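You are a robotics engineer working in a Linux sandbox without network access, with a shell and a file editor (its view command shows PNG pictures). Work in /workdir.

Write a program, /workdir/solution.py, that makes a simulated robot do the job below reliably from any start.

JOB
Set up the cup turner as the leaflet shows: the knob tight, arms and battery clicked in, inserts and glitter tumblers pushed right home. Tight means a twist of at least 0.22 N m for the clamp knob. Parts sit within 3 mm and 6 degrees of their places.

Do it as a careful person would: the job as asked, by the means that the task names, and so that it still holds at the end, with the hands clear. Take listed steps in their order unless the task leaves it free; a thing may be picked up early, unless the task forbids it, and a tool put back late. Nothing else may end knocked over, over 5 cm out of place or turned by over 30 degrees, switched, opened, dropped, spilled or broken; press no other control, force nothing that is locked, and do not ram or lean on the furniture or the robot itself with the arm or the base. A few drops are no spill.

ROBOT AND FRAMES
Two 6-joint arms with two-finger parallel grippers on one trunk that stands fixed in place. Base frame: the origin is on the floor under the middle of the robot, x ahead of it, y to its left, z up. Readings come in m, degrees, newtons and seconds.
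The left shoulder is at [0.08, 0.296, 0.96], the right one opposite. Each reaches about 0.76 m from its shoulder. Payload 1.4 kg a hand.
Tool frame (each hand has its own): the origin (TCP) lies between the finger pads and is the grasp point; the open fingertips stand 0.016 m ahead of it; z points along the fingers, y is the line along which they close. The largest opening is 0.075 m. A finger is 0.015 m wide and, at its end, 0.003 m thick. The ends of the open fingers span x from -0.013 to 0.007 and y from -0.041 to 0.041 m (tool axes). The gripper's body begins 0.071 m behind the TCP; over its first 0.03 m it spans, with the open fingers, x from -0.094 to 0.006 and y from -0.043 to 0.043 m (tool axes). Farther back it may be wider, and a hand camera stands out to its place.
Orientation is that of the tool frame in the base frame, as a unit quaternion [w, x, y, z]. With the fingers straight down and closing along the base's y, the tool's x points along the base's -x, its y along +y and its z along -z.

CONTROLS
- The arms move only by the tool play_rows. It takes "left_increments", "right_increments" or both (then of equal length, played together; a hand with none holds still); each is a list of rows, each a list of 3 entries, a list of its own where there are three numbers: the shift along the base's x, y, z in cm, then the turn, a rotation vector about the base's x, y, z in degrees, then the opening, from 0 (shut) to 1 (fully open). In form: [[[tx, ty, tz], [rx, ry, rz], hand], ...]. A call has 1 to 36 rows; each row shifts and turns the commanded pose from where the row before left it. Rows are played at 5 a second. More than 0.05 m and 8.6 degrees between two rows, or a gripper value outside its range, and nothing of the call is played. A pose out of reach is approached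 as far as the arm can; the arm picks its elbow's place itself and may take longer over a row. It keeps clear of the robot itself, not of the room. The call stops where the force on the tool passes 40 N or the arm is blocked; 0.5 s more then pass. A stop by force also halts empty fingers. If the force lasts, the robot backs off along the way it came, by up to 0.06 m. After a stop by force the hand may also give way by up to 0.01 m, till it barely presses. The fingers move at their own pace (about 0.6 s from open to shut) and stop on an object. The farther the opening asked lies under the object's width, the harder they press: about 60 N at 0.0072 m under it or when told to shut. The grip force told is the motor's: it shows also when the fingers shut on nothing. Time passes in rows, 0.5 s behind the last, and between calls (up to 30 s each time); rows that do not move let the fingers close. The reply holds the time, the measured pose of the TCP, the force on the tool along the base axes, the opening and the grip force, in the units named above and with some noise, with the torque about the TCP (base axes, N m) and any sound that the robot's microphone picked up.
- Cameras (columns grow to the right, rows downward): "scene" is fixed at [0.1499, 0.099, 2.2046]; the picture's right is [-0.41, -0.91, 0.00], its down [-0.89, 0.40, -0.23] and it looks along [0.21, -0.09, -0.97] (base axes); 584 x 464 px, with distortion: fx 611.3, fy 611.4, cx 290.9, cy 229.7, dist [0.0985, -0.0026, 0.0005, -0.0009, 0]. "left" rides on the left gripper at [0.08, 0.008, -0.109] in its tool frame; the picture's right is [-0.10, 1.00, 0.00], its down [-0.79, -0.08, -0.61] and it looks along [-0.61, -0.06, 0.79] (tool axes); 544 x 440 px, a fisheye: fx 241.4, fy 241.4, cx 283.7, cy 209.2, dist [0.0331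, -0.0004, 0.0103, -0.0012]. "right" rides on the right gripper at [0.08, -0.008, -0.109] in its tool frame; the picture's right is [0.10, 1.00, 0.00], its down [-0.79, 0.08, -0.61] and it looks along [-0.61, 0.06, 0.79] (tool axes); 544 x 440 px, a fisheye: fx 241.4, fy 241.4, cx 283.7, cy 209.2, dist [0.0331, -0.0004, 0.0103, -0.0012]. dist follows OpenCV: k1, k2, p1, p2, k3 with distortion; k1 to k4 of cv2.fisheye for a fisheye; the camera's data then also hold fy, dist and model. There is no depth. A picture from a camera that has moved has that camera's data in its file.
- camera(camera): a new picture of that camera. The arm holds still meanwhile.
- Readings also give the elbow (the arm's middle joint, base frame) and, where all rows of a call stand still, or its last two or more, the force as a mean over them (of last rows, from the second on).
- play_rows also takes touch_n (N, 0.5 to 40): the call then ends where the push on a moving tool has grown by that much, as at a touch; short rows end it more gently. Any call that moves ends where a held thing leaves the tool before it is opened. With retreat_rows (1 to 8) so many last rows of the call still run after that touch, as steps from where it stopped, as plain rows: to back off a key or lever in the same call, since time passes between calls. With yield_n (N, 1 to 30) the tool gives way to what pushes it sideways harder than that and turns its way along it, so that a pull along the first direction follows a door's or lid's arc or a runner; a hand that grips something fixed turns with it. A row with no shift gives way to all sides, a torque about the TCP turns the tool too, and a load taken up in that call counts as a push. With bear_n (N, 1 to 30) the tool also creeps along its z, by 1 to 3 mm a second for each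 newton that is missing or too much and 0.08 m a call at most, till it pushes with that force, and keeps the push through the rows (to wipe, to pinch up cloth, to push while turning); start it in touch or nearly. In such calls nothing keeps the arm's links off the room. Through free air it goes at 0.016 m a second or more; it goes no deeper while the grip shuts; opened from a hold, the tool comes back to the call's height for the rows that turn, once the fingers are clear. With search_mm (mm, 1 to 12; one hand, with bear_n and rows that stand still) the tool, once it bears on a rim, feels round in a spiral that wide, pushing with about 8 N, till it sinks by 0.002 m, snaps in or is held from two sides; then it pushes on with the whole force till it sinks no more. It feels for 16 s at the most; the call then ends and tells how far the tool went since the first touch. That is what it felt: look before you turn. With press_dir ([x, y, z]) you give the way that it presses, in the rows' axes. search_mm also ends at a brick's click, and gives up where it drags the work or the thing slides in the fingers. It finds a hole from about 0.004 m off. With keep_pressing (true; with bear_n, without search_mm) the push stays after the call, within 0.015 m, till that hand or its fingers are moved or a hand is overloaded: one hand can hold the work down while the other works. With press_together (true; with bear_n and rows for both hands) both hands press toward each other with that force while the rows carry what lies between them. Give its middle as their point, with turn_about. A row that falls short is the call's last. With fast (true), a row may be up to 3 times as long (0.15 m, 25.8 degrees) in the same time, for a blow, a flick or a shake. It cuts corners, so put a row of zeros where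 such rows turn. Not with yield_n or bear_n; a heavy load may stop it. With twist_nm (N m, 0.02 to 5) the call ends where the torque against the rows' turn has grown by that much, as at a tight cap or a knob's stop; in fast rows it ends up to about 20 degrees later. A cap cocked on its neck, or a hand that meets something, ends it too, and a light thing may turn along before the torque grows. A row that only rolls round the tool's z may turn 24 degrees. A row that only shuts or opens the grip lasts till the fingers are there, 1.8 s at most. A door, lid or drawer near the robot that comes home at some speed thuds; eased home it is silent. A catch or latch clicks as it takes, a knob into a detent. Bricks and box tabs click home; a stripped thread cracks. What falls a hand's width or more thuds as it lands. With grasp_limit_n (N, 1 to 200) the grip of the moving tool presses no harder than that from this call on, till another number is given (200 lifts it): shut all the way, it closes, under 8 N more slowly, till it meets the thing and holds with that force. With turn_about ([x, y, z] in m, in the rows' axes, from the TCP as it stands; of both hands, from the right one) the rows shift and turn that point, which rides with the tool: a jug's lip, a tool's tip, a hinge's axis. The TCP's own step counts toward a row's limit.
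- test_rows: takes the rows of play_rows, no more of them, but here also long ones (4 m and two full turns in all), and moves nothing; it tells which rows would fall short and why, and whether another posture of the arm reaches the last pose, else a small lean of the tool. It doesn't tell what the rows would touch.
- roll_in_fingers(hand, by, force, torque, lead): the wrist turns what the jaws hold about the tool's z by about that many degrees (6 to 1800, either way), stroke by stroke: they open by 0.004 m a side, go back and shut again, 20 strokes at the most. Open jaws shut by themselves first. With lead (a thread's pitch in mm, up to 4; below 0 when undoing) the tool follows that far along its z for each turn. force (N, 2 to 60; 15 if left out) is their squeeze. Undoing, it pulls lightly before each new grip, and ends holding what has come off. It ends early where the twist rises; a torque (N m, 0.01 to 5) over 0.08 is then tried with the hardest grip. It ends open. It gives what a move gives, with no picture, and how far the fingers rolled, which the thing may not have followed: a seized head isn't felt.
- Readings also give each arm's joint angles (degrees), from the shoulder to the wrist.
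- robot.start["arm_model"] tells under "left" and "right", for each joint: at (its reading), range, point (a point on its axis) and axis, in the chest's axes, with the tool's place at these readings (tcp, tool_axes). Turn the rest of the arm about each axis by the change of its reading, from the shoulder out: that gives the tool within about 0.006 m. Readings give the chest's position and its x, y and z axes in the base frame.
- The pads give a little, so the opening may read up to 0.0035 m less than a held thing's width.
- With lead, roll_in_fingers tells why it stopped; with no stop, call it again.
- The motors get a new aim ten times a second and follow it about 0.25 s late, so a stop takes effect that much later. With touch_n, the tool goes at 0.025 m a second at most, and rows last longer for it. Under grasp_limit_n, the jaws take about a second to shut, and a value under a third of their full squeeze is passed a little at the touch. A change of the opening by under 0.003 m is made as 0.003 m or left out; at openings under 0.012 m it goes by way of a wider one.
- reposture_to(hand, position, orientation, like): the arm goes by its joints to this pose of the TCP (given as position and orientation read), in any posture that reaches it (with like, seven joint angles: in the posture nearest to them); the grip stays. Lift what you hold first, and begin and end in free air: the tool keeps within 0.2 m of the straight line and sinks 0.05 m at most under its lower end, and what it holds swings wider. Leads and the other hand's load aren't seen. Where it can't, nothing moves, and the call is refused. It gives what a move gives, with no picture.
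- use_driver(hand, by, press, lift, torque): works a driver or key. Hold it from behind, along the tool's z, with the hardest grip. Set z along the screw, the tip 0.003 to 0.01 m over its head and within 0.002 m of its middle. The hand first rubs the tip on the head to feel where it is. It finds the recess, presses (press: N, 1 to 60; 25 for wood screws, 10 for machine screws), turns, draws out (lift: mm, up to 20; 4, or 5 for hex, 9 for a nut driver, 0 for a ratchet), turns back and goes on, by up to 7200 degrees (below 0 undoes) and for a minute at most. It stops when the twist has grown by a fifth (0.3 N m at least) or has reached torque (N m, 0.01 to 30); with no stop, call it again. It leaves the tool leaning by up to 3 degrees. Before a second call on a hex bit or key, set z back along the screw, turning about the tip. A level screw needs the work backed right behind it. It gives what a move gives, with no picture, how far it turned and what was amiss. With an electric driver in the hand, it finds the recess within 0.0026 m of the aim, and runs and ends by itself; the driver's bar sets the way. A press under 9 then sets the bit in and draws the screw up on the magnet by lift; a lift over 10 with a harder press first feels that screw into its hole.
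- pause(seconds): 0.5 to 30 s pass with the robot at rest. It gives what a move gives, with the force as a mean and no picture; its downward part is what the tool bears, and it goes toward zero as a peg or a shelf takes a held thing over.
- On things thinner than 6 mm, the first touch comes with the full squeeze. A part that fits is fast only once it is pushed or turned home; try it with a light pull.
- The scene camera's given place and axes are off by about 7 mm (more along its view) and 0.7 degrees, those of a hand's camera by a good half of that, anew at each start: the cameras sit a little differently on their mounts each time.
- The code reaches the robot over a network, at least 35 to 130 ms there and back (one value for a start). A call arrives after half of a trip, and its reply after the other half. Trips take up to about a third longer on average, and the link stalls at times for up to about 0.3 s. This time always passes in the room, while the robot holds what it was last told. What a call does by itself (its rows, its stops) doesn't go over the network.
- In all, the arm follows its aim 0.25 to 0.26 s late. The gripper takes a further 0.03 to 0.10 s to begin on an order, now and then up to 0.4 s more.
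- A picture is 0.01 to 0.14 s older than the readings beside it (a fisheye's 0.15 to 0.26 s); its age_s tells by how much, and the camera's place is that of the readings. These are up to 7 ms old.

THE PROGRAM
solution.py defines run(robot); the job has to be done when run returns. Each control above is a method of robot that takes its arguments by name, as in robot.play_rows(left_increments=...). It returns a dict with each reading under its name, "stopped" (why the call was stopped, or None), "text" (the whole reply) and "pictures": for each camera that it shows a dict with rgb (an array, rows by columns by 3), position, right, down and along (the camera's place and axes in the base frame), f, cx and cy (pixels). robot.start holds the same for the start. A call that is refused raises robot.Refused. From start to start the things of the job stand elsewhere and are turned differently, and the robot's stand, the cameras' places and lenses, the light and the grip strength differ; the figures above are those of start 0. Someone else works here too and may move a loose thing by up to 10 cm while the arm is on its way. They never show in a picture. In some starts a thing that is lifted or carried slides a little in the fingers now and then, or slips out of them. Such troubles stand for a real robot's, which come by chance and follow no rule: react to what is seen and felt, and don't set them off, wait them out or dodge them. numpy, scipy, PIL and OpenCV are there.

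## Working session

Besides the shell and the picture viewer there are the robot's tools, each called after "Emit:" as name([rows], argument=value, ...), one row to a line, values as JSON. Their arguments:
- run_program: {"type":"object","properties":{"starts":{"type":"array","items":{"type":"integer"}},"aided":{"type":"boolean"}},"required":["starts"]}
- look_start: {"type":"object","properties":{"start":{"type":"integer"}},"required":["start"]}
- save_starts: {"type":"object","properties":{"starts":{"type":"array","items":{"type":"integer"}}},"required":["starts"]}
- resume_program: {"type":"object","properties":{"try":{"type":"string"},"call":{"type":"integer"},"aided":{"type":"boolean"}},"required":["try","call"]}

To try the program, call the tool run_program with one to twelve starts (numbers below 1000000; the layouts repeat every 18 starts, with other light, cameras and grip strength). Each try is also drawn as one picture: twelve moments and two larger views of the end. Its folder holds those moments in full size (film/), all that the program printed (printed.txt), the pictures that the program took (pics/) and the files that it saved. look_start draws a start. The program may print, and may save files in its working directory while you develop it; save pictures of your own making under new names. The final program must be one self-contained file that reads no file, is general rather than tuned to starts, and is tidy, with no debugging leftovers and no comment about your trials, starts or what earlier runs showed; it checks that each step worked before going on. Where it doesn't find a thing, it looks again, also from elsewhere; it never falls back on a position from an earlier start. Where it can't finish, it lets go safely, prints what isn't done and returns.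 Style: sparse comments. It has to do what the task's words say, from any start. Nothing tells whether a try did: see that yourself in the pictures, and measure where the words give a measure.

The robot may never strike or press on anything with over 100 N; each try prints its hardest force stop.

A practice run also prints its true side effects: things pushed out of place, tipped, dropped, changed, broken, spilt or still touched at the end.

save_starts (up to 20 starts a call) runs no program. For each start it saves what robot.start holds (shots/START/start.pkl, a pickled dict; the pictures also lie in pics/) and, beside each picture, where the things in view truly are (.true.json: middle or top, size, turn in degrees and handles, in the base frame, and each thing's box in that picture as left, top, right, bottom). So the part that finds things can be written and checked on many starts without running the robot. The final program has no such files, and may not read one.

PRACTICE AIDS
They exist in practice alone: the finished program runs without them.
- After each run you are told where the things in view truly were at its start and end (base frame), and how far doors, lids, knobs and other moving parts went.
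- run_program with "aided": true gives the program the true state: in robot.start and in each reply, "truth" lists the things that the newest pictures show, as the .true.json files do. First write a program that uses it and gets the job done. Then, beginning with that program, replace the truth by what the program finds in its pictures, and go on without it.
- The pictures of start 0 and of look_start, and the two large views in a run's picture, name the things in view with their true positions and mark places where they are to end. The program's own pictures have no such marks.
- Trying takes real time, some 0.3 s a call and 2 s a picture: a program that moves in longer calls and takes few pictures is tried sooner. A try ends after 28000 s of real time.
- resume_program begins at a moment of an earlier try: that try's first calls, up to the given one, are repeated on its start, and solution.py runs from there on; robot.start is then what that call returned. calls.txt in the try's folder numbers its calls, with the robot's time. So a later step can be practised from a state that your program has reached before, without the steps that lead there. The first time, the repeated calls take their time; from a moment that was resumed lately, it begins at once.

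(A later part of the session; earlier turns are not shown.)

Emit:
run_program(starts=[270,273,275,276,278,279,280,281,282,283,284,286], aided=true)

```text
start 270: the program ran to its end; ended at 2097 s after 1340 calls; force stops 0; side effects: none; picture: runs/041_start270/film.png
truly, at the start (base frame, m): turner base middle [0.526, 0.105, 0.807], turned -88.0 degrees; turner motor middle [0.586, 0.292, 0.779], turned -88.0 degrees; drip pan middle [0.43, 0.481, 0.756], turned -107.0 degrees; cup insert middle [0.417, 0.38, 0.778], turned -88.0 degrees; glitter tumbler middle [0.544, -0.173, 0.783], turned -88.0 degrees; turner motor middle [0.581, -0.062, 0.779], turned 2.0 degrees; drip pan middle [0.641, -0.32, 0.754], turned -104.0 degrees; cup insert middle [0.433, -0.176, 0.778], turned -88.0 degrees; glitter tumbler middle [0.528, 0.383, 0.783], turned -88.0 degrees; clamp bar middle [0.347, 0.13, 0.753], turned -100.0 degrees; turner arm middle [0.433, 0.274, 0.76], turned -88.0 degrees; turner arm middle [0.443, -0.069, 0.76], turned -88.0 degrees; clamp knob middle [0.314, -0.011, 0.755], turned 86.0 degrees; battery pack middle [0.668, -0.13, 0.763], turned -9.0 degrees; work board middle [0.511, 0.105, 0.744], turned -88.0 degrees; cup rest middle [0.483, 0.382, 0.753], turned -88.0 degrees
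truly, at the end (base frame, m): turner base middle [0.442, 0.107, 0.807], turned -88.0 degrees; turner motor middle [0.493, 0.177, 0.811], turned -88.0 degrees; drip pan middle [0.407, 0.174, 0.773], turned -88.0 degrees; glitter tumbler middle [0.415, 0.174, 0.818], turned -87.0 degrees; turner motor middle [0.496, 0.082, 0.811], turned -88.0 degrees; drip pan middle [0.411, 0.078, 0.773], turned -88.0 degrees; glitter tumbler middle [0.419, 0.079, 0.818], turned -88.0 degrees; clamp bar middle [0.503, 0.129, 0.847], turned -88.0 degrees; turner arm middle [0.424, 0.174, 0.82], turned -88.0 degrees; turner arm middle [0.428, 0.079, 0.82], turned -88.0 degrees; clamp knob middle [0.503, 0.13, 0.862], turned -152.0 degrees; battery pack middle [0.508, 0.019, 0.787], turned -88.0 degrees; cup rest middle [0.486, 0.382, 0.753], turned -88.0 degrees; cup rest middle [0.501, -0.173, 0.753], turned -89.0 degrees
The cup turner is set up.

start 273: the program ran to its end; ended at 1414 s after 930 calls; force stops 0; side effects: none; picture: runs/041_start273/film.png
truly, at the start (base frame, m): turner base middle [0.528, 0.016, 0.807], turned -91.0 degrees; turner motor middle [0.597, 0.2, 0.779], turned -91.0 degrees; drip pan middle [0.37, 0.386, 0.756], turned 97.0 degrees; cup insert middle [0.431, 0.295, 0.778], turned -91.0 degrees; glitter tumbler middle [0.534, -0.262, 0.783], turned -91.0 degrees; turner motor middle [0.576, -0.154, 0.779], turned -1.0 degrees; drip pan middle [0.373, -0.36, 0.756], turned -95.0 degrees; cup insert middle [0.423, -0.261, 0.778], turned -91.0 degrees; glitter tumbler middle [0.542, 0.294, 0.783], turned -91.0 degrees; clamp bar middle [0.384, 0.063, 0.753], turned -91.0 degrees; turner arm middle [0.443, 0.189,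 0.76], turned -91.0 degrees; turner arm middle [0.438, -0.155, 0.76], turned -91.0 degrees; clamp knob middle [0.322, -0.132, 0.755], turned 82.0 degrees; battery pack middle [0.33, -0.237, 0.761], turned 179.0 degrees; cup rest middle [0.489, -0.262, 0.753], turned -91.0 degrees; work board middle [0.513, 0.016, 0.744], turned -91.0 degrees
truly, at the end (base frame, m): turner base middle [0.441, 0.042, 0.807], turned -92.0 degrees; turner motor middle [0.496, 0.108, 0.811], turned -92.0 degrees; drip pan middle [0.41, 0.111, 0.773], turned 88.0 degrees; glitter tumbler middle [0.419, 0.111, 0.818], turned -92.0 degrees; turner motor middle [0.493, 0.013, 0.811], turned -92.0 degrees; drip pan middle [0.408, 0.015, 0.773], turned -92.0 degrees; glitter tumbler middle [0.416, 0.015, 0.818], turned -92.0 degrees; clamp bar middle [0.504, 0.06, 0.847], turned -92.0 degrees; clamp knob middle [0.503, 0.06, 0.862], turned -123.0 degrees; battery pack middle [0.5, -0.051, 0.786], turned -92.0 degrees; cup rest middle [0.49, -0.262, 0.753], turned -91.0 degrees; cup rest middle [0.498, 0.295, 0.753], turned -91.0 degrees
The cup turner is set up.

start 275: the program ran to its end; ended at 1477 s after 985 calls; force stops 0; side effects: none; picture: runs/041_start275/film.png
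truly, at the start (base frame, m): turner base middle [0.424, 0.026, 0.807], turned -90.0 degrees; turner motor middle [0.491, 0.211, 0.779], turned -90.0 degrees; drip pan middle [0.458, 0.426, 0.756], turned -21.0 degrees; cup insert middle [0.324, 0.305, 0.778], turned -90.0 degrees; glitter tumbler middle [0.433, -0.252, 0.783], turned -90.0 degrees; turner motor middle [0.473, -0.143, 0.779], turned 0.0 degrees; drip pan middle [0.501, -0.385, 0.756], turned 29.0 degrees; cup insert middle [0.322, -0.251, 0.778], turned -90.0 degrees; glitter tumbler middle [0.435, 0.304, 0.783], turned -90.0 degrees; clamp bar middle [0.279, 0.072, 0.753], turned -90.0 degrees; turner arm middle [0.337, 0.199, 0.76], turned -90.0 degrees; turner arm middle [0.336, -0.145, 0.76], turned -90.0 degrees; clamp knob middle [0.21, -0.077, 0.755], turned 76.0 degrees; battery pack middle [0.27, -0.354, 0.763], turned -2.0 degrees; work board middle [0.409, 0.026, 0.744], turned -90.0 degrees; cup rest middle [0.39, 0.304, 0.753], turned -90.0 degrees
truly, at the end (base frame, m): turner base middle [0.425, 0.028, 0.807], turned -89.0 degrees; turner motor middle [0.478, 0.096, 0.811], turned -89.0 degrees; drip pan middle [0.393, 0.095, 0.773], turned -89.0 degrees; glitter tumbler middle [0.4, 0.095, 0.818], turned -89.0 degrees; turner motor middle [0.479, 0.0, 0.811], turned -89.0 degrees; drip pan middle [0.393, 0.0, 0.773], turned 91.0 degrees; glitter tumbler middle [0.401, -0.001, 0.818], turned -89.0 degrees; clamp bar middle [0.487, 0.048, 0.847], turned -89.0 degrees; turner arm middle [0.409, 0.095, 0.82], turned -89.0 degrees; turner arm middle [0.41, -0.001, 0.82], turned -89.0 degrees; clamp knob middle [0.487, 0.048, 0.862], turned -60.0 degrees; battery pack middle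 [0.488, -0.064, 0.786], turned -89.0 degrees; cup rest middle [0.388, -0.251, 0.753], turned -90.0 degrees; cup rest middle [0.39, 0.304, 0.753], turned -90.0 degrees
The cup turner is set up.

start 276: the program ran to its end; ended at 538 s after 271 calls; force stops 0; side effects: none; picture: runs/041_start276/film.png
truly, at the start (base frame, m): turner base middle [0.495, 0.166, 0.807], turned 176.0 degrees; turner motor middle [0.553, 0.318, 0.779], turned -92.0 degrees; drip pan middle [0.353, 0.539, 0.756], turned -174.0 degrees; cup insert middle [0.389, 0.417, 0.778], turned -92.0 degrees; glitter tumbler middle [0.482, -0.143, 0.783], turned -92.0 degrees; turner motor middle [0.526, -0.035, 0.779], turned -2.0 degrees; drip pan middle [0.299, 0.095, 0.756], turned 164.0 degrees; cup insert middle [0.371, -0.139, 0.778], turned -92.0 degrees; glitter tumbler middle [0.5, 0.413, 0.783], turned -92.0 degrees; clamp bar middle [0.293, 0.247, 0.751], turned 95.0 degrees; turner arm middle [0.399, 0.31, 0.76], turned -92.0 degrees; turner arm middle [0.388, -0.034, 0.76], turned -92.0 degrees; clamp knob middle [0.264, -0.052, 0.755], turned -90.0 degrees; battery pack middle [0.448, -0.219, 0.763], turned -9.0 degrees; cup rest middle [0.455, 0.414, 0.753], turned -92.0 degrees; work board middle [0.466, 0.136, 0.744], turned -92.0 degrees
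truly, at the end (base frame, m): turner base middle [0.437, 0.057, 0.807], turned -93.0 degrees; turner motor middle [0.494, 0.122, 0.811], turned -93.0 degrees; drip pan middle [0.353, 0.539, 0.756], turned -174.0 degrees; cup insert middle [0.389, 0.417, 0.778], turned -92.0 degrees; glitter tumbler middle [0.482, -0.143, 0.783], turned -92.0 degrees; turner motor middle [0.488, 0.026, 0.811], turned -93.0 degrees; drip pan middle [0.569, -0.227, 0.756], turned 90.0 degrees; cup insert middle [0.371, -0.139, 0.778], turned -92.0 degrees; glitter tumbler middle [0.5, 0.413, 0.783], turned -92.0 degrees; clamp bar middle [0.293, 0.247, 0.751], turned 95.0 degrees; turner arm middle [0.399, 0.31, 0.76], turned -92.0 degrees; turner arm middle [0.453, 0.495, 0.76], turned -76.0 degrees; clamp knob middle [0.264, -0.052, 0.755], turned -90.0 degrees; battery pack middle [0.448, -0.219, 0.763], turned -9.0 degrees; cup rest middle [0.455, 0.414, 0.753], turned -92.0 degrees; cup rest middle [0.437, -0.141, 0.753], turned -92.0 degrees
clamp bar: there is no way to take the bar
clamp bar: there is no way to take the bar
clamp bar: there is no way to take the bar
clamp bar: there is no way to take the bar
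clamp bar: there is no way to take the bar
clamp bar: there is no way to take the bar
Stopped: dev stop
Not done: clamp bar, clamp knob, left drip pan, right drip pan, left arm, right arm, left insert, right insert, left tumbler, right tumbler, battery

start 278: the program ran to its end; ended at 1521 s after 997 calls; force stops 0; side effects: none; picture: runs/041_start278/film.png
truly, at the start (base frame, m): turner base middle [0.426, 0.065, 0.807], turned -91.0 degrees; turner motor middle [0.494, 0.249, 0.779], turned -91.0 degrees; drip pan middle [0.344, 0.483, 0.756], turned 9.0 degrees; cup insert middle [0.329, 0.344, 0.778], turned -91.0 degrees; glitter tumbler middle [0.432, -0.214, 0.783], turned -91.0 degrees; turner motor middle [0.474, -0.105, 0.779], turned -1.0 degrees; drip pan middle [0.254, -0.297, 0.756], turned -84.0 degrees; cup insert middle [0.321, -0.212, 0.778], turned -91.0 degrees; glitter tumbler middle [0.44, 0.342, 0.783], turned -91.0 degrees; clamp bar middle [0.281, 0.111, 0.753], turned -91.0 degrees; turner arm middle [0.341, 0.238, 0.76], turned -91.0 degrees; turner arm middle [0.336, -0.106, 0.76], turned -91.0 degrees; clamp knob middle [0.22, -0.065, 0.754], turned -126.0 degrees; battery pack middle [0.551, -0.125, 0.763], turned 16.0 degrees; cup rest middle [0.387, -0.213, 0.753], turned -91.0 degrees; work board middle [0.411, 0.065, 0.744], turned -91.0 degrees
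truly, at the end (base frame, m): turner base middle [0.426, 0.067, 0.807], turned -92.0 degrees; turner motor middle [0.482, 0.133, 0.811], turned -92.0 degrees; drip pan middle [0.396, 0.136, 0.773], turned -92.0 degrees; glitter tumbler middle [0.404, 0.136, 0.818], turned -92.0 degrees; turner motor middle [0.479, 0.037, 0.811], turned -92.0 degrees; drip pan middle [0.394, 0.04, 0.773], turned 88.0 degrees; glitter tumbler middle [0.401, 0.04, 0.818], turned -92.0 degrees; clamp bar middle [0.489, 0.085, 0.847], turned 88.0 degrees; turner arm middle [0.413, 0.135, 0.82], turned -92.0 degrees; turner arm middle [0.41, 0.04, 0.82], turned -92.0 degrees; clamp knob middle [0.489, 0.085, 0.862], turned -22.0 degrees; battery pack middle [0.485, -0.026, 0.787], turned -92.0 degrees; cup rest middle [0.395, 0.343, 0.753], turned -91.0 degrees; cup rest middle [0.387, -0.213, 0.753], turned -91.0 degrees
The cup turner is set up.

start 279: the program ran to its end; ended at 1699 s after 1052 calls; force stops 0; side effects: none; picture: runs/041_start279/film.png
truly, at the start (base frame, m): turner base middle [0.432, 0.08, 0.807], turned -176.0 degrees; turner motor middle [0.482, 0.227, 0.779], turned -91.0 degrees; drip pan middle [0.437, 0.437, 0.756], turned -3.0 degrees; cup insert middle [0.318, 0.324, 0.778], turned -91.0 degrees; glitter tumbler middle [0.415, -0.235, 0.783], turned -91.0 degrees; turner motor middle [0.458, -0.127, 0.779], turned -1.0 degrees; drip pan middle [0.424, -0.347, 0.756], turned 56.0 degrees; cup insert middle [0.304, -0.232, 0.778], turned -91.0 degrees; glitter tumbler middle [0.429, 0.321, 0.783], turned -91.0 degrees; clamp bar middle [0.268, 0.092, 0.753], turned -91.0 degrees; turner arm middle [0.329, 0.218, 0.76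], turned -91.0 degrees; turner arm middle [0.32, -0.126, 0.76], turned -91.0 degrees; clamp knob middle [0.235, -0.017, 0.758], turned 101.0 degrees; battery pack middle [0.567, -0.24, 0.761], turned -1.0 degrees; cup rest middle [0.37, -0.233, 0.753], turned -91.0 degrees; work board middle [0.397, 0.044, 0.744], turned -91.0 degrees
truly, at the end (base frame, m): turner base middle [0.431, 0.053, 0.807], turned -92.0 degrees; turner motor middle [0.486, 0.12, 0.811], turned -92.0 degrees; drip pan middle [0.401, 0.122, 0.773], turned -92.0 degrees; glitter tumbler middle [0.409, 0.122, 0.818], turned -92.0 degrees; turner motor middle [0.484, 0.024, 0.811], turned -92.0 degrees; drip pan middle [0.398, 0.026, 0.773], turned 88.0 degrees; glitter tumbler middle [0.406, 0.026, 0.818], turned -92.0 degrees; clamp bar middle [0.494, 0.072, 0.847], turned 88.0 degrees; turner arm middle [0.415, 0.026, 0.82], turned -92.0 degrees; clamp knob middle [0.494, 0.072, 0.862], turned -126.0 degrees; battery pack middle [0.49, -0.04, 0.786], turned -92.0 degrees; cup rest middle [0.384, 0.322, 0.753], turned -91.0 degrees; cup rest middle [0.371, -0.234, 0.753], turned -92.0 degrees
The cup turner is set up.

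start 280: the program ran to its end; ended at 1611 s after 987 calls; force stops 0; side effects: none; picture: runs/041_start280/film.png
truly, at the start (base frame, m): turner base middle [0.532, -0.024, 0.807], turned -90.0 degrees; turner motor middle [0.598, 0.16, 0.779], turned -90.0 degrees; drip pan middle [0.432, 0.402, 0.755], turned -119.0 degrees; cup insert middle [0.432, 0.254, 0.778], turned -90.0 degrees; glitter tumbler middle [0.54, -0.302, 0.783], turned -90.0 degrees; turner motor middle [0.581, -0.193, 0.779], turned 0.0 degrees; drip pan middle [0.673, -0.377, 0.756], turned -179.0 degrees; cup insert middle [0.429, -0.302, 0.778], turned -90.0 degrees; glitter tumbler middle [0.543, 0.254, 0.783], turned -90.0 degrees; clamp bar middle [0.387, 0.021, 0.753], turned -90.0 degrees; turner arm middle [0.445, 0.148, 0.76], turned -90.0 degrees; turner arm middle [0.443, -0.196, 0.76], turned -90.0 degrees; clamp knob middle [0.397, -0.145, 0.758], turned 75.0 degrees; battery pack middle [0.328, -0.273, 0.76], turned 180.0 degrees; cup rest middle [0.495, -0.302, 0.753], turned -90.0 degrees; work board middle [0.517, -0.024, 0.744], turned -90.0 degrees
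truly, at the end (base frame, m): turner base middle [0.42, -0.007, 0.806], turned -90.0 degrees; turner motor middle [0.473, 0.061, 0.811], turned -90.0 degrees; drip pan middle [0.389, 0.062, 0.772], turned -90.0 degrees; glitter tumbler middle [0.395, 0.061, 0.817], turned -90.0 degrees; turner motor middle [0.473, -0.035, 0.811], turned -90.0 degrees; drip pan middle [0.388, -0.034, 0.772], turned 90.0 degrees; glitter tumbler middle [0.396, -0.034, 0.817], turned -90.0 degrees; clamp bar middle [0.482, 0.013, 0.847], turned -90.0 degrees; turner arm middle [0.404, 0.061, 0.819], turned -90.0 degrees; turner arm middle [0.404, -0.034, 0.819], turned -90.0 degrees; clamp knob middle [0.481, 0.013, 0.862], turned 28.0 degrees; battery pack middle [0.482, -0.099, 0.786], turned -90.0 degrees; cup rest middle [0.496, -0.302, 0.753], turned -90.0 degrees; cup rest middle [0.499, 0.254, 0.753], turned -90.0 degrees
The cup turner is set up.

start 281: the program ran to its end; ended at 1645 s after 1065 calls; force stops 0; side effects: none; picture: runs/041_start281/film.png
truly, at the start (base frame, m): turner base middle [0.442, 0.114, 0.807], turned 89.0 degrees; turner motor middle [0.491, 0.277, 0.779], turned -90.0 degrees; drip pan middle [0.401, 0.505, 0.756], turned 5.0 degrees; cup insert middle [0.324, 0.37, 0.778], turned -90.0 degrees; glitter tumbler middle [0.435, -0.186, 0.783], turned -90.0 degrees; turner motor middle [0.475, -0.077, 0.779], turned 0.0 degrees; drip pan middle [0.589, -0.294, 0.755], turned 171.0 degrees; cup insert middle [0.324, -0.186, 0.778], turned -90.0 degrees; glitter tumbler middle [0.435, 0.37, 0.783], turned -90.0 degrees; clamp bar middle [0.25, 0.127, 0.753], turned 75.0 degrees; turner arm middle [0.337, 0.264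, 0.76], turned -90.0 degrees; turner arm middle [0.338, -0.08, 0.76], turned -90.0 degrees; clamp knob middle [0.268, 0.014, 0.758], turned 61.0 degrees; battery pack middle [0.537, -0.108, 0.763], turned 27.0 degrees; cup rest middle [0.39, 0.37, 0.753], turned -90.0 degrees; cup rest middle [0.39, -0.186, 0.753], turned -90.0 degrees
truly, at the end (base frame, m): turner base middle [0.44, 0.104, 0.807], turned -89.0 degrees; turner motor middle [0.492, 0.173, 0.811], turned -89.0 degrees; drip pan middle [0.407, 0.172, 0.773], turned -89.0 degrees; glitter tumbler middle [0.414, 0.172, 0.818], turned -89.0 degrees; turner motor middle [0.493, 0.077, 0.811], turned -89.0 degrees; drip pan middle [0.408, 0.076, 0.773], turned 91.0 degrees; glitter tumbler middle [0.416, 0.076, 0.818], turned -89.0 degrees; clamp bar middle [0.502, 0.125, 0.847], turned 91.0 degrees; turner arm middle [0.423, 0.172, 0.82], turned -89.0 degrees; turner arm middle [0.424, 0.076, 0.82], turned -89.0 degrees; clamp knob middle [0.501, 0.125, 0.862], turned 102.0 degrees; battery pack middle [0.503, 0.013, 0.786], turned -89.0 degrees; cup rest middle [0.39, 0.37, 0.753], turned -90.0 degrees; cup rest middle [0.391, -0.189, 0.753], turned -91.0 degrees
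The cup turner is set up.

start 282: the program ran to its end; ended at 1355 s after 901 calls; force stops 0; side effects: none; picture: runs/041_start282/film.png
truly, at the start (base frame, m): turner base middle [0.483, 0.063, 0.807], turned -93.0 degrees; turner motor middle [0.559, 0.244, 0.779], turned -93.0 degrees; drip pan middle [0.535, 0.477, 0.756], turned 173.0 degrees; cup insert middle [0.397, 0.346, 0.778], turned -93.0 degrees; glitter tumbler middle [0.478, -0.215, 0.783], turned -93.0 degrees; turner motor middle [0.524, -0.108, 0.779], turned -3.0 degrees; drip pan middle [0.455, -0.316, 0.756], turned 175.0 degrees; cup insert middle [0.367, -0.209, 0.778], turned -93.0 degrees; glitter tumbler middle [0.508, 0.34, 0.783], turned -93.0 degrees; clamp bar middle [0.34, 0.116, 0.753], turned -93.0 degrees; turner arm middle [0.405, 0.24, 0.76], turned -93.0 degrees; turner arm middle [0.386, -0.104, 0.76], turned -93.0 degrees; clamp knob middle [0.301, 0.01, 0.758], turned -16.0 degrees; battery pack middle [0.587, -0.297, 0.763], turned 12.0 degrees; cup rest middle [0.463, 0.343, 0.753], turned -93.0 degrees; work board middle [0.468, 0.064, 0.744], turned -93.0 degrees
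truly, at the end (base frame, m): turner base middle [0.471, 0.082, 0.807], turned -93.0 degrees; turner motor middle [0.528, 0.147, 0.811], turned -93.0 degrees; drip pan middle [0.443, 0.152, 0.773], turned 87.0 degrees; glitter tumbler middle [0.45, 0.152, 0.818], turned -93.0 degrees; turner motor middle [0.522, 0.052, 0.811], turned -93.0 degrees; drip pan middle [0.437, 0.056, 0.773], turned 87.0 degrees; glitter tumbler middle [0.445, 0.056, 0.818], turned -93.0 degrees; clamp bar middle [0.534, 0.099, 0.847], turned 87.0 degrees; clamp knob middle [0.534, 0.099, 0.862], turned -5.0 degrees; battery pack middle [0.527, -0.012, 0.787], turned -93.0 degrees; cup rest middle [0.463, 0.343, 0.753], turned -93.0 degrees; cup rest middle [0.433, -0.213, 0.753], turned -93.0 degrees
The cup turner is set up.

start 283: the program ran to its end; ended at 487 s after 233 calls; force stops 0; side effects: none; picture: runs/041_start283/film.png
truly, at the start (base frame, m): turner base middle [0.442, 0.019, 0.807], turned 177.0 degrees; turner motor middle [0.456, 0.206, 0.779], turned -91.0 degrees; drip pan middle [0.385, 0.411, 0.756], turned -53.0 degrees; cup insert middle [0.291, 0.301, 0.778], turned -91.0 degrees; glitter tumbler middle [0.395, -0.256, 0.783], turned -91.0 degrees; turner motor middle [0.436, -0.148, 0.779], turned -1.0 degrees; drip pan middle [0.503, -0.395, 0.756], turned -102.0 degrees; cup insert middle [0.284, -0.255, 0.778], turned -91.0 degrees; glitter tumbler middle [0.402, 0.3, 0.783], turned -91.0 degrees; clamp bar middle [0.207, 0.113, 0.753], turned -98.0 degrees; turner arm middle [0.303, 0.195, 0.76], turned -91.0 degrees; turner arm middle [0.299, -0.149, 0.76], turned -91.0 degrees; clamp knob middle [0.219, -0.087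, 0.758], turned -162.0 degrees; battery pack middle [0.529, -0.297, 0.763], turned 4.0 degrees; work board middle [0.373, 0.022, 0.744], turned -91.0 degrees; cup rest middle [0.35, -0.256, 0.753], turned -91.0 degrees
truly, at the end (base frame, m): turner base middle [0.424, 0.02, 0.807], turned -90.0 degrees; turner motor middle [0.477, 0.088, 0.811], turned -90.0 degrees; drip pan middle [0.385, 0.411, 0.756], turned -53.0 degrees; cup insert middle [0.291, 0.301, 0.778], turned -91.0 degrees; glitter tumbler middle [0.395, -0.256, 0.783], turned -91.0 degrees; turner motor middle [0.477, -0.008, 0.811], turned -90.0 degrees; drip pan middle [0.503, -0.395, 0.756], turned -102.0 degrees; cup insert middle [0.284, -0.255, 0.778], turned -91.0 degrees; glitter tumbler middle [0.402, 0.3, 0.783], turned -91.0 degrees; clamp bar middle [0.185, 0.105, 0.759], turned -135.0 degrees; turner arm middle [0.303, 0.195, 0.76], turned -91.0 degrees; turner arm middle [0.299, -0.149, 0.76], turned -91.0 degrees; clamp knob middle [0.219, -0.087, 0.758], turned -162.0 degrees; battery pack middle [0.529, -0.297, 0.763], turned 4.0 degrees; cup rest middle [0.35, -0.256, 0.753], turned -91.0 degrees; cup rest middle [0.357, 0.3, 0.753], turned -91.0 degrees
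clamp bar: there is no way to take the bar
clamp bar: there is no way to take the bar
clamp bar: there is no way to take the bar
clamp bar: there is no way to take the bar
clamp bar: there is no way to take the bar
clamp bar: there is no way to take the bar
Stopped: dev stop
Not done: clamp bar, clamp knob, left drip pan, right drip pan, left arm, right arm, left insert, right insert, left tumbler, right tumbler, battery

start 284: the program ran to its end; ended at 1546 s after 982 calls; force stops 0; side effects: none; picture: runs/041_start284/film.png
truly, at the start (base frame, m): turner base middle [0.476, 0.086, 0.807], turned 86.0 degrees; turner motor middle [0.55, 0.257, 0.779], turned -89.0 degrees; drip pan middle [0.521, 0.473, 0.756], turned 81.0 degrees; cup insert middle [0.382, 0.348, 0.778], turned -89.0 degrees; glitter tumbler middle [0.499, -0.207, 0.783], turned -89.0 degrees; turner motor middle [0.538, -0.097, 0.779], turned 1.0 degrees; drip pan middle [0.642, -0.106, 0.756], turned -177.0 degrees; cup insert middle [0.388, -0.208, 0.778], turned -89.0 degrees; glitter tumbler middle [0.493, 0.349, 0.783], turned -89.0 degrees; clamp bar middle [0.308, 0.098, 0.753], turned -107.0 degrees; turner arm middle [0.397, 0.242, 0.76], turned -89.0 degrees; turner arm middle [0.4, -0.102, 0.76], turned -89.0 degrees; clamp knob middle [0.305, -0.069, 0.758], turned 149.0 degrees; battery pack middle [0.49, -0.291, 0.763], turned -53.0 degrees; cup rest middle [0.448, 0.349, 0.753], turned -89.0 degrees; work board middle [0.471, 0.071, 0.744], turned -89.0 degrees
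truly, at the end (base frame, m): turner base middle [0.439, 0.077, 0.807], turned -91.0 degrees; turner motor middle [0.493, 0.144, 0.811], turned -91.0 degrees; drip pan middle [0.408, 0.145, 0.773], turned 89.0 degrees; glitter tumbler middle [0.415, 0.145, 0.818], turned -90.0 degrees; turner motor middle [0.492, 0.048, 0.811], turned -91.0 degrees; drip pan middle [0.407, 0.05, 0.773], turned 89.0 degrees; glitter tumbler middle [0.414, 0.049, 0.818], turned -91.0 degrees; clamp bar middle [0.501, 0.096, 0.847], turned -91.0 degrees; turner arm middle [0.424, 0.145, 0.82], turned -91.0 degrees; turner arm middle [0.423, 0.049, 0.82], turned -91.0 degrees; clamp knob middle [0.501, 0.096, 0.862], turned 169.0 degrees; battery pack middle [0.499, -0.016, 0.786], turned -91.0 degrees; cup rest middle [0.448, 0.348, 0.753], turned -89.0 degrees; cup rest middle [0.455, -0.207, 0.753], turned -89.0 degrees
The cup turner is set up.

start 286: the program ran to its end; ended at 1496 s after 953 calls; force stops 0; side effects: none; picture: runs/041_start286/film.png
truly, at the start (base frame, m): turner base middle [0.511, 0.073, 0.807], turned -90.0 degrees; turner motor middle [0.577, 0.258, 0.779], turned -90.0 degrees; drip pan middle [0.416, 0.486, 0.756], turned 123.0 degrees; cup insert middle [0.411, 0.351, 0.778], turned -90.0 degrees; glitter tumbler middle [0.52, -0.205, 0.783], turned -90.0 degrees; turner motor middle [0.56, -0.096, 0.779], turned 0.0 degrees; drip pan middle [0.411, -0.321, 0.756], turned -25.0 degrees; cup insert middle [0.409, -0.205, 0.778], turned -90.0 degrees; glitter tumbler middle [0.522, 0.351, 0.783], turned -90.0 degrees; clamp bar middle [0.366, 0.118, 0.753], turned -90.0 degrees; turner arm middle [0.424, 0.245,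 0.76], turned -90.0 degrees; turner arm middle [0.423, -0.099, 0.76], turned -90.0 degrees; clamp knob middle [0.338, -0.053, 0.758], turned -177.0 degrees; battery pack middle [0.637, -0.266, 0.763], turned 17.0 degrees; work board middle [0.496, 0.073, 0.744], turned -90.0 degrees; cup rest middle [0.477, 0.351, 0.753], turned -90.0 degrees
truly, at the end (base frame, m): turner base middle [0.45, 0.094, 0.807], turned -89.0 degrees; turner motor middle [0.502, 0.162, 0.811], turned -89.0 degrees; drip pan middle [0.417, 0.161, 0.773], turned 91.0 degrees; glitter tumbler middle [0.425, 0.162, 0.818], turned -89.0 degrees; turner motor middle [0.503, 0.067, 0.811], turned -89.0 degrees; drip pan middle [0.418, 0.066, 0.773], turned -89.0 degrees; glitter tumbler middle [0.425, 0.066, 0.818], turned -89.0 degrees; clamp bar middle [0.512, 0.115, 0.847], turned -89.0 degrees; turner arm middle [0.433, 0.162, 0.82], turned -89.0 degrees; turner arm middle [0.435, 0.066, 0.82], turned -89.0 degrees; clamp knob middle [0.512, 0.115, 0.862], turned 162.0 degrees; battery pack middle [0.513, 0.002, 0.786], turned -90.0 degrees; cup rest middle [0.477, 0.351, 0.753], turned -90.0 degrees; cup rest middle [0.475, -0.205, 0.753], turned -90.0 degrees
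left motor: the motor fell from the left hand
The cup turner is set up.
```

```bash
cd /workdir; ls dev; wc -l dev/p*.py; grep -E "^(PLAN|NUDGE|DRAG|PUT|TROUBLE)" runs/041_start276/log.txt | cut -c1-220 | head -40; echo ----; grep -E "^(PLAN|NUDGE|DRAG|PUT|TROUBLE)" runs/041_start283/log.txt | cut -c1-220 | head -40
```

```text
build.sh
bundle.py
crop.py
dbg.py
dims.py
kin.py
lab.py
load.py
mk.sh
mont.py
p0_geom.py
p1_models.py
p2_view.py
p3_hand.py
p4a_world.py
p4c_find.py
p4d_survey.py
p5_grasp.py
p6a_seats.py
p6b_push.py
p6c_base.py
p6d_nudge.py
p7_job.py
show.py
t_a.py
truth.py
xlib.py
   285 dev/p0_geom.py
   138 dev/p1_models.py
   217 dev/p2_view.py
   353 dev/p3_hand.py
   202 dev/p4a_world.py
   276 dev/p4c_find.py
   157 dev/p4d_survey.py
   224 dev/p5_grasp.py
    63 dev/p6a_seats.py
   142 dev/p6b_push.py
    64 dev/p6c_base.py
    63 dev/p6d_nudge.py
   505 dev/p7_job.py
  2689 total
PLAN pan 6.1 [('right', 't19/y0', '[-3.4 0.0 13.9|0.0 160.0 0.0]', 0.008)]
PUT pan [115.0 -360.0 8.5|0.0 0.0 1.6] t19/y0
PLAN motor 6.7 [('right', 't30/y-30', '[-5.0 0.0 20.7|0.0 150.0 0.0]', 0.008)]
PUT motor [-105.0 -360.0 31.0|0.0 0.0 -28.4] t30/y-30
PLAN arm 6.1 [('left', 't19/y14', '[35.6 0.0 9.4|0.0 160.0 0.0]', 0.008)]
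PUT arm [-125.0 -80.0 12.0|0.0 0.0 -43.4] t8/y-45
PLAN arm 6.0 [('left', 't19/y14', '[35.6 0.0 9.4|0.0 160.0 0.0]', 0.008)]
PUT arm [-25.0 360.0 12.0|0.0 0.0 16.6] t20/y14
DRAG left t19/y-94 40 [-20.0 -80.0 0.0|0.2 -0.2 -0.0]
DRAGGED [-27.2 -80.1 -0.6|-0.0 0.2 -1.3]
PLAN motor 5.5 [('left', 't19/y-2', '[-3.4 0.0 21.4|0.0 160.0 0.0]', 0.008)]
PLAN motor 16.1 [('left', 't19/y-90', '[0.0 9.4 20.6|54.3 54.3 -77.6]', 0.008), ('left', 't60/y-92', '[0.0 8.7 29.0|90.7 90.7 -52.4]', 0.008)]
PLAN motor 5.6 [('left', 't19/y-3', '[-3.4 0.0 21.4|0.0 160.0 0.0]', 0.008)]
PLAN motor 5.7 [('right', 't29/y-2', '[-5.0 0.0 20.7|0.0 150.0 0.0]', 0.008)]
PLAN bar 6.9 [('left', 't19/y87', '[0.0 -3.4 15.4|-116.4 -116.4 -20.5]', 0.005)]
TROUBLE clamp bar there is no way to take the bar
TROUBLE clamp bar there is no way to take the bar
TROUBLE clamp bar there is no way to take the bar
TROUBLE clamp bar there is no way to take the bar
TROUBLE clamp bar there is no way to take the bar
TROUBLE clamp bar there is no way to take the bar
----
PLAN motor 6.2 [('right', 't19/y14', '[-3.4 0.0 21.4|0.0 160.0 0.0]', 0.008)]
PLAN motor 6.3 [('right', 't19/y14', '[-3.4 0.0 21.4|0.0 160.0 0.0]', 0.008)]
PUT motor [95.0 -200.0 31.0|0.0 0.0 16.0] t20/y14
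PLAN motor 6.0 [('left', 't19/y-30', '[-3.4 0.0 21.4|0.0 160.0 0.0]', 0.008)]
PUT motor [135.0 260.0 31.0|0.0 0.0 31.0] t20/y30
DRAG right t30/y-4 27 [50.0 0.0 0.0|0.1 -0.3 -0.0]
DRAGGED [51.2 -1.2 0.1|0.0 -0.1 0.6]
PLAN motor 5.5 [('left', 't20/y0', '[-3.4 0.0 21.4|0.0 160.0 0.0]', 0.008)]
PLAN motor 5.6 [('right', 't20/y0', '[-3.4 0.0 21.4|0.0 160.0 0.0]', 0.008)]
NUDGE bar left t20/y44 57.400000000000006 [  7.5 -13.    2. ]
TROUBLE clamp bar there is no way to take the bar
TROUBLE clamp bar there is no way to take the bar
TROUBLE clamp bar there is no way to take the bar
TROUBLE clamp bar there is no way to take the bar
TROUBLE clamp bar there is no way to take the bar
TROUBLE clamp bar there is no way to take the bar
```

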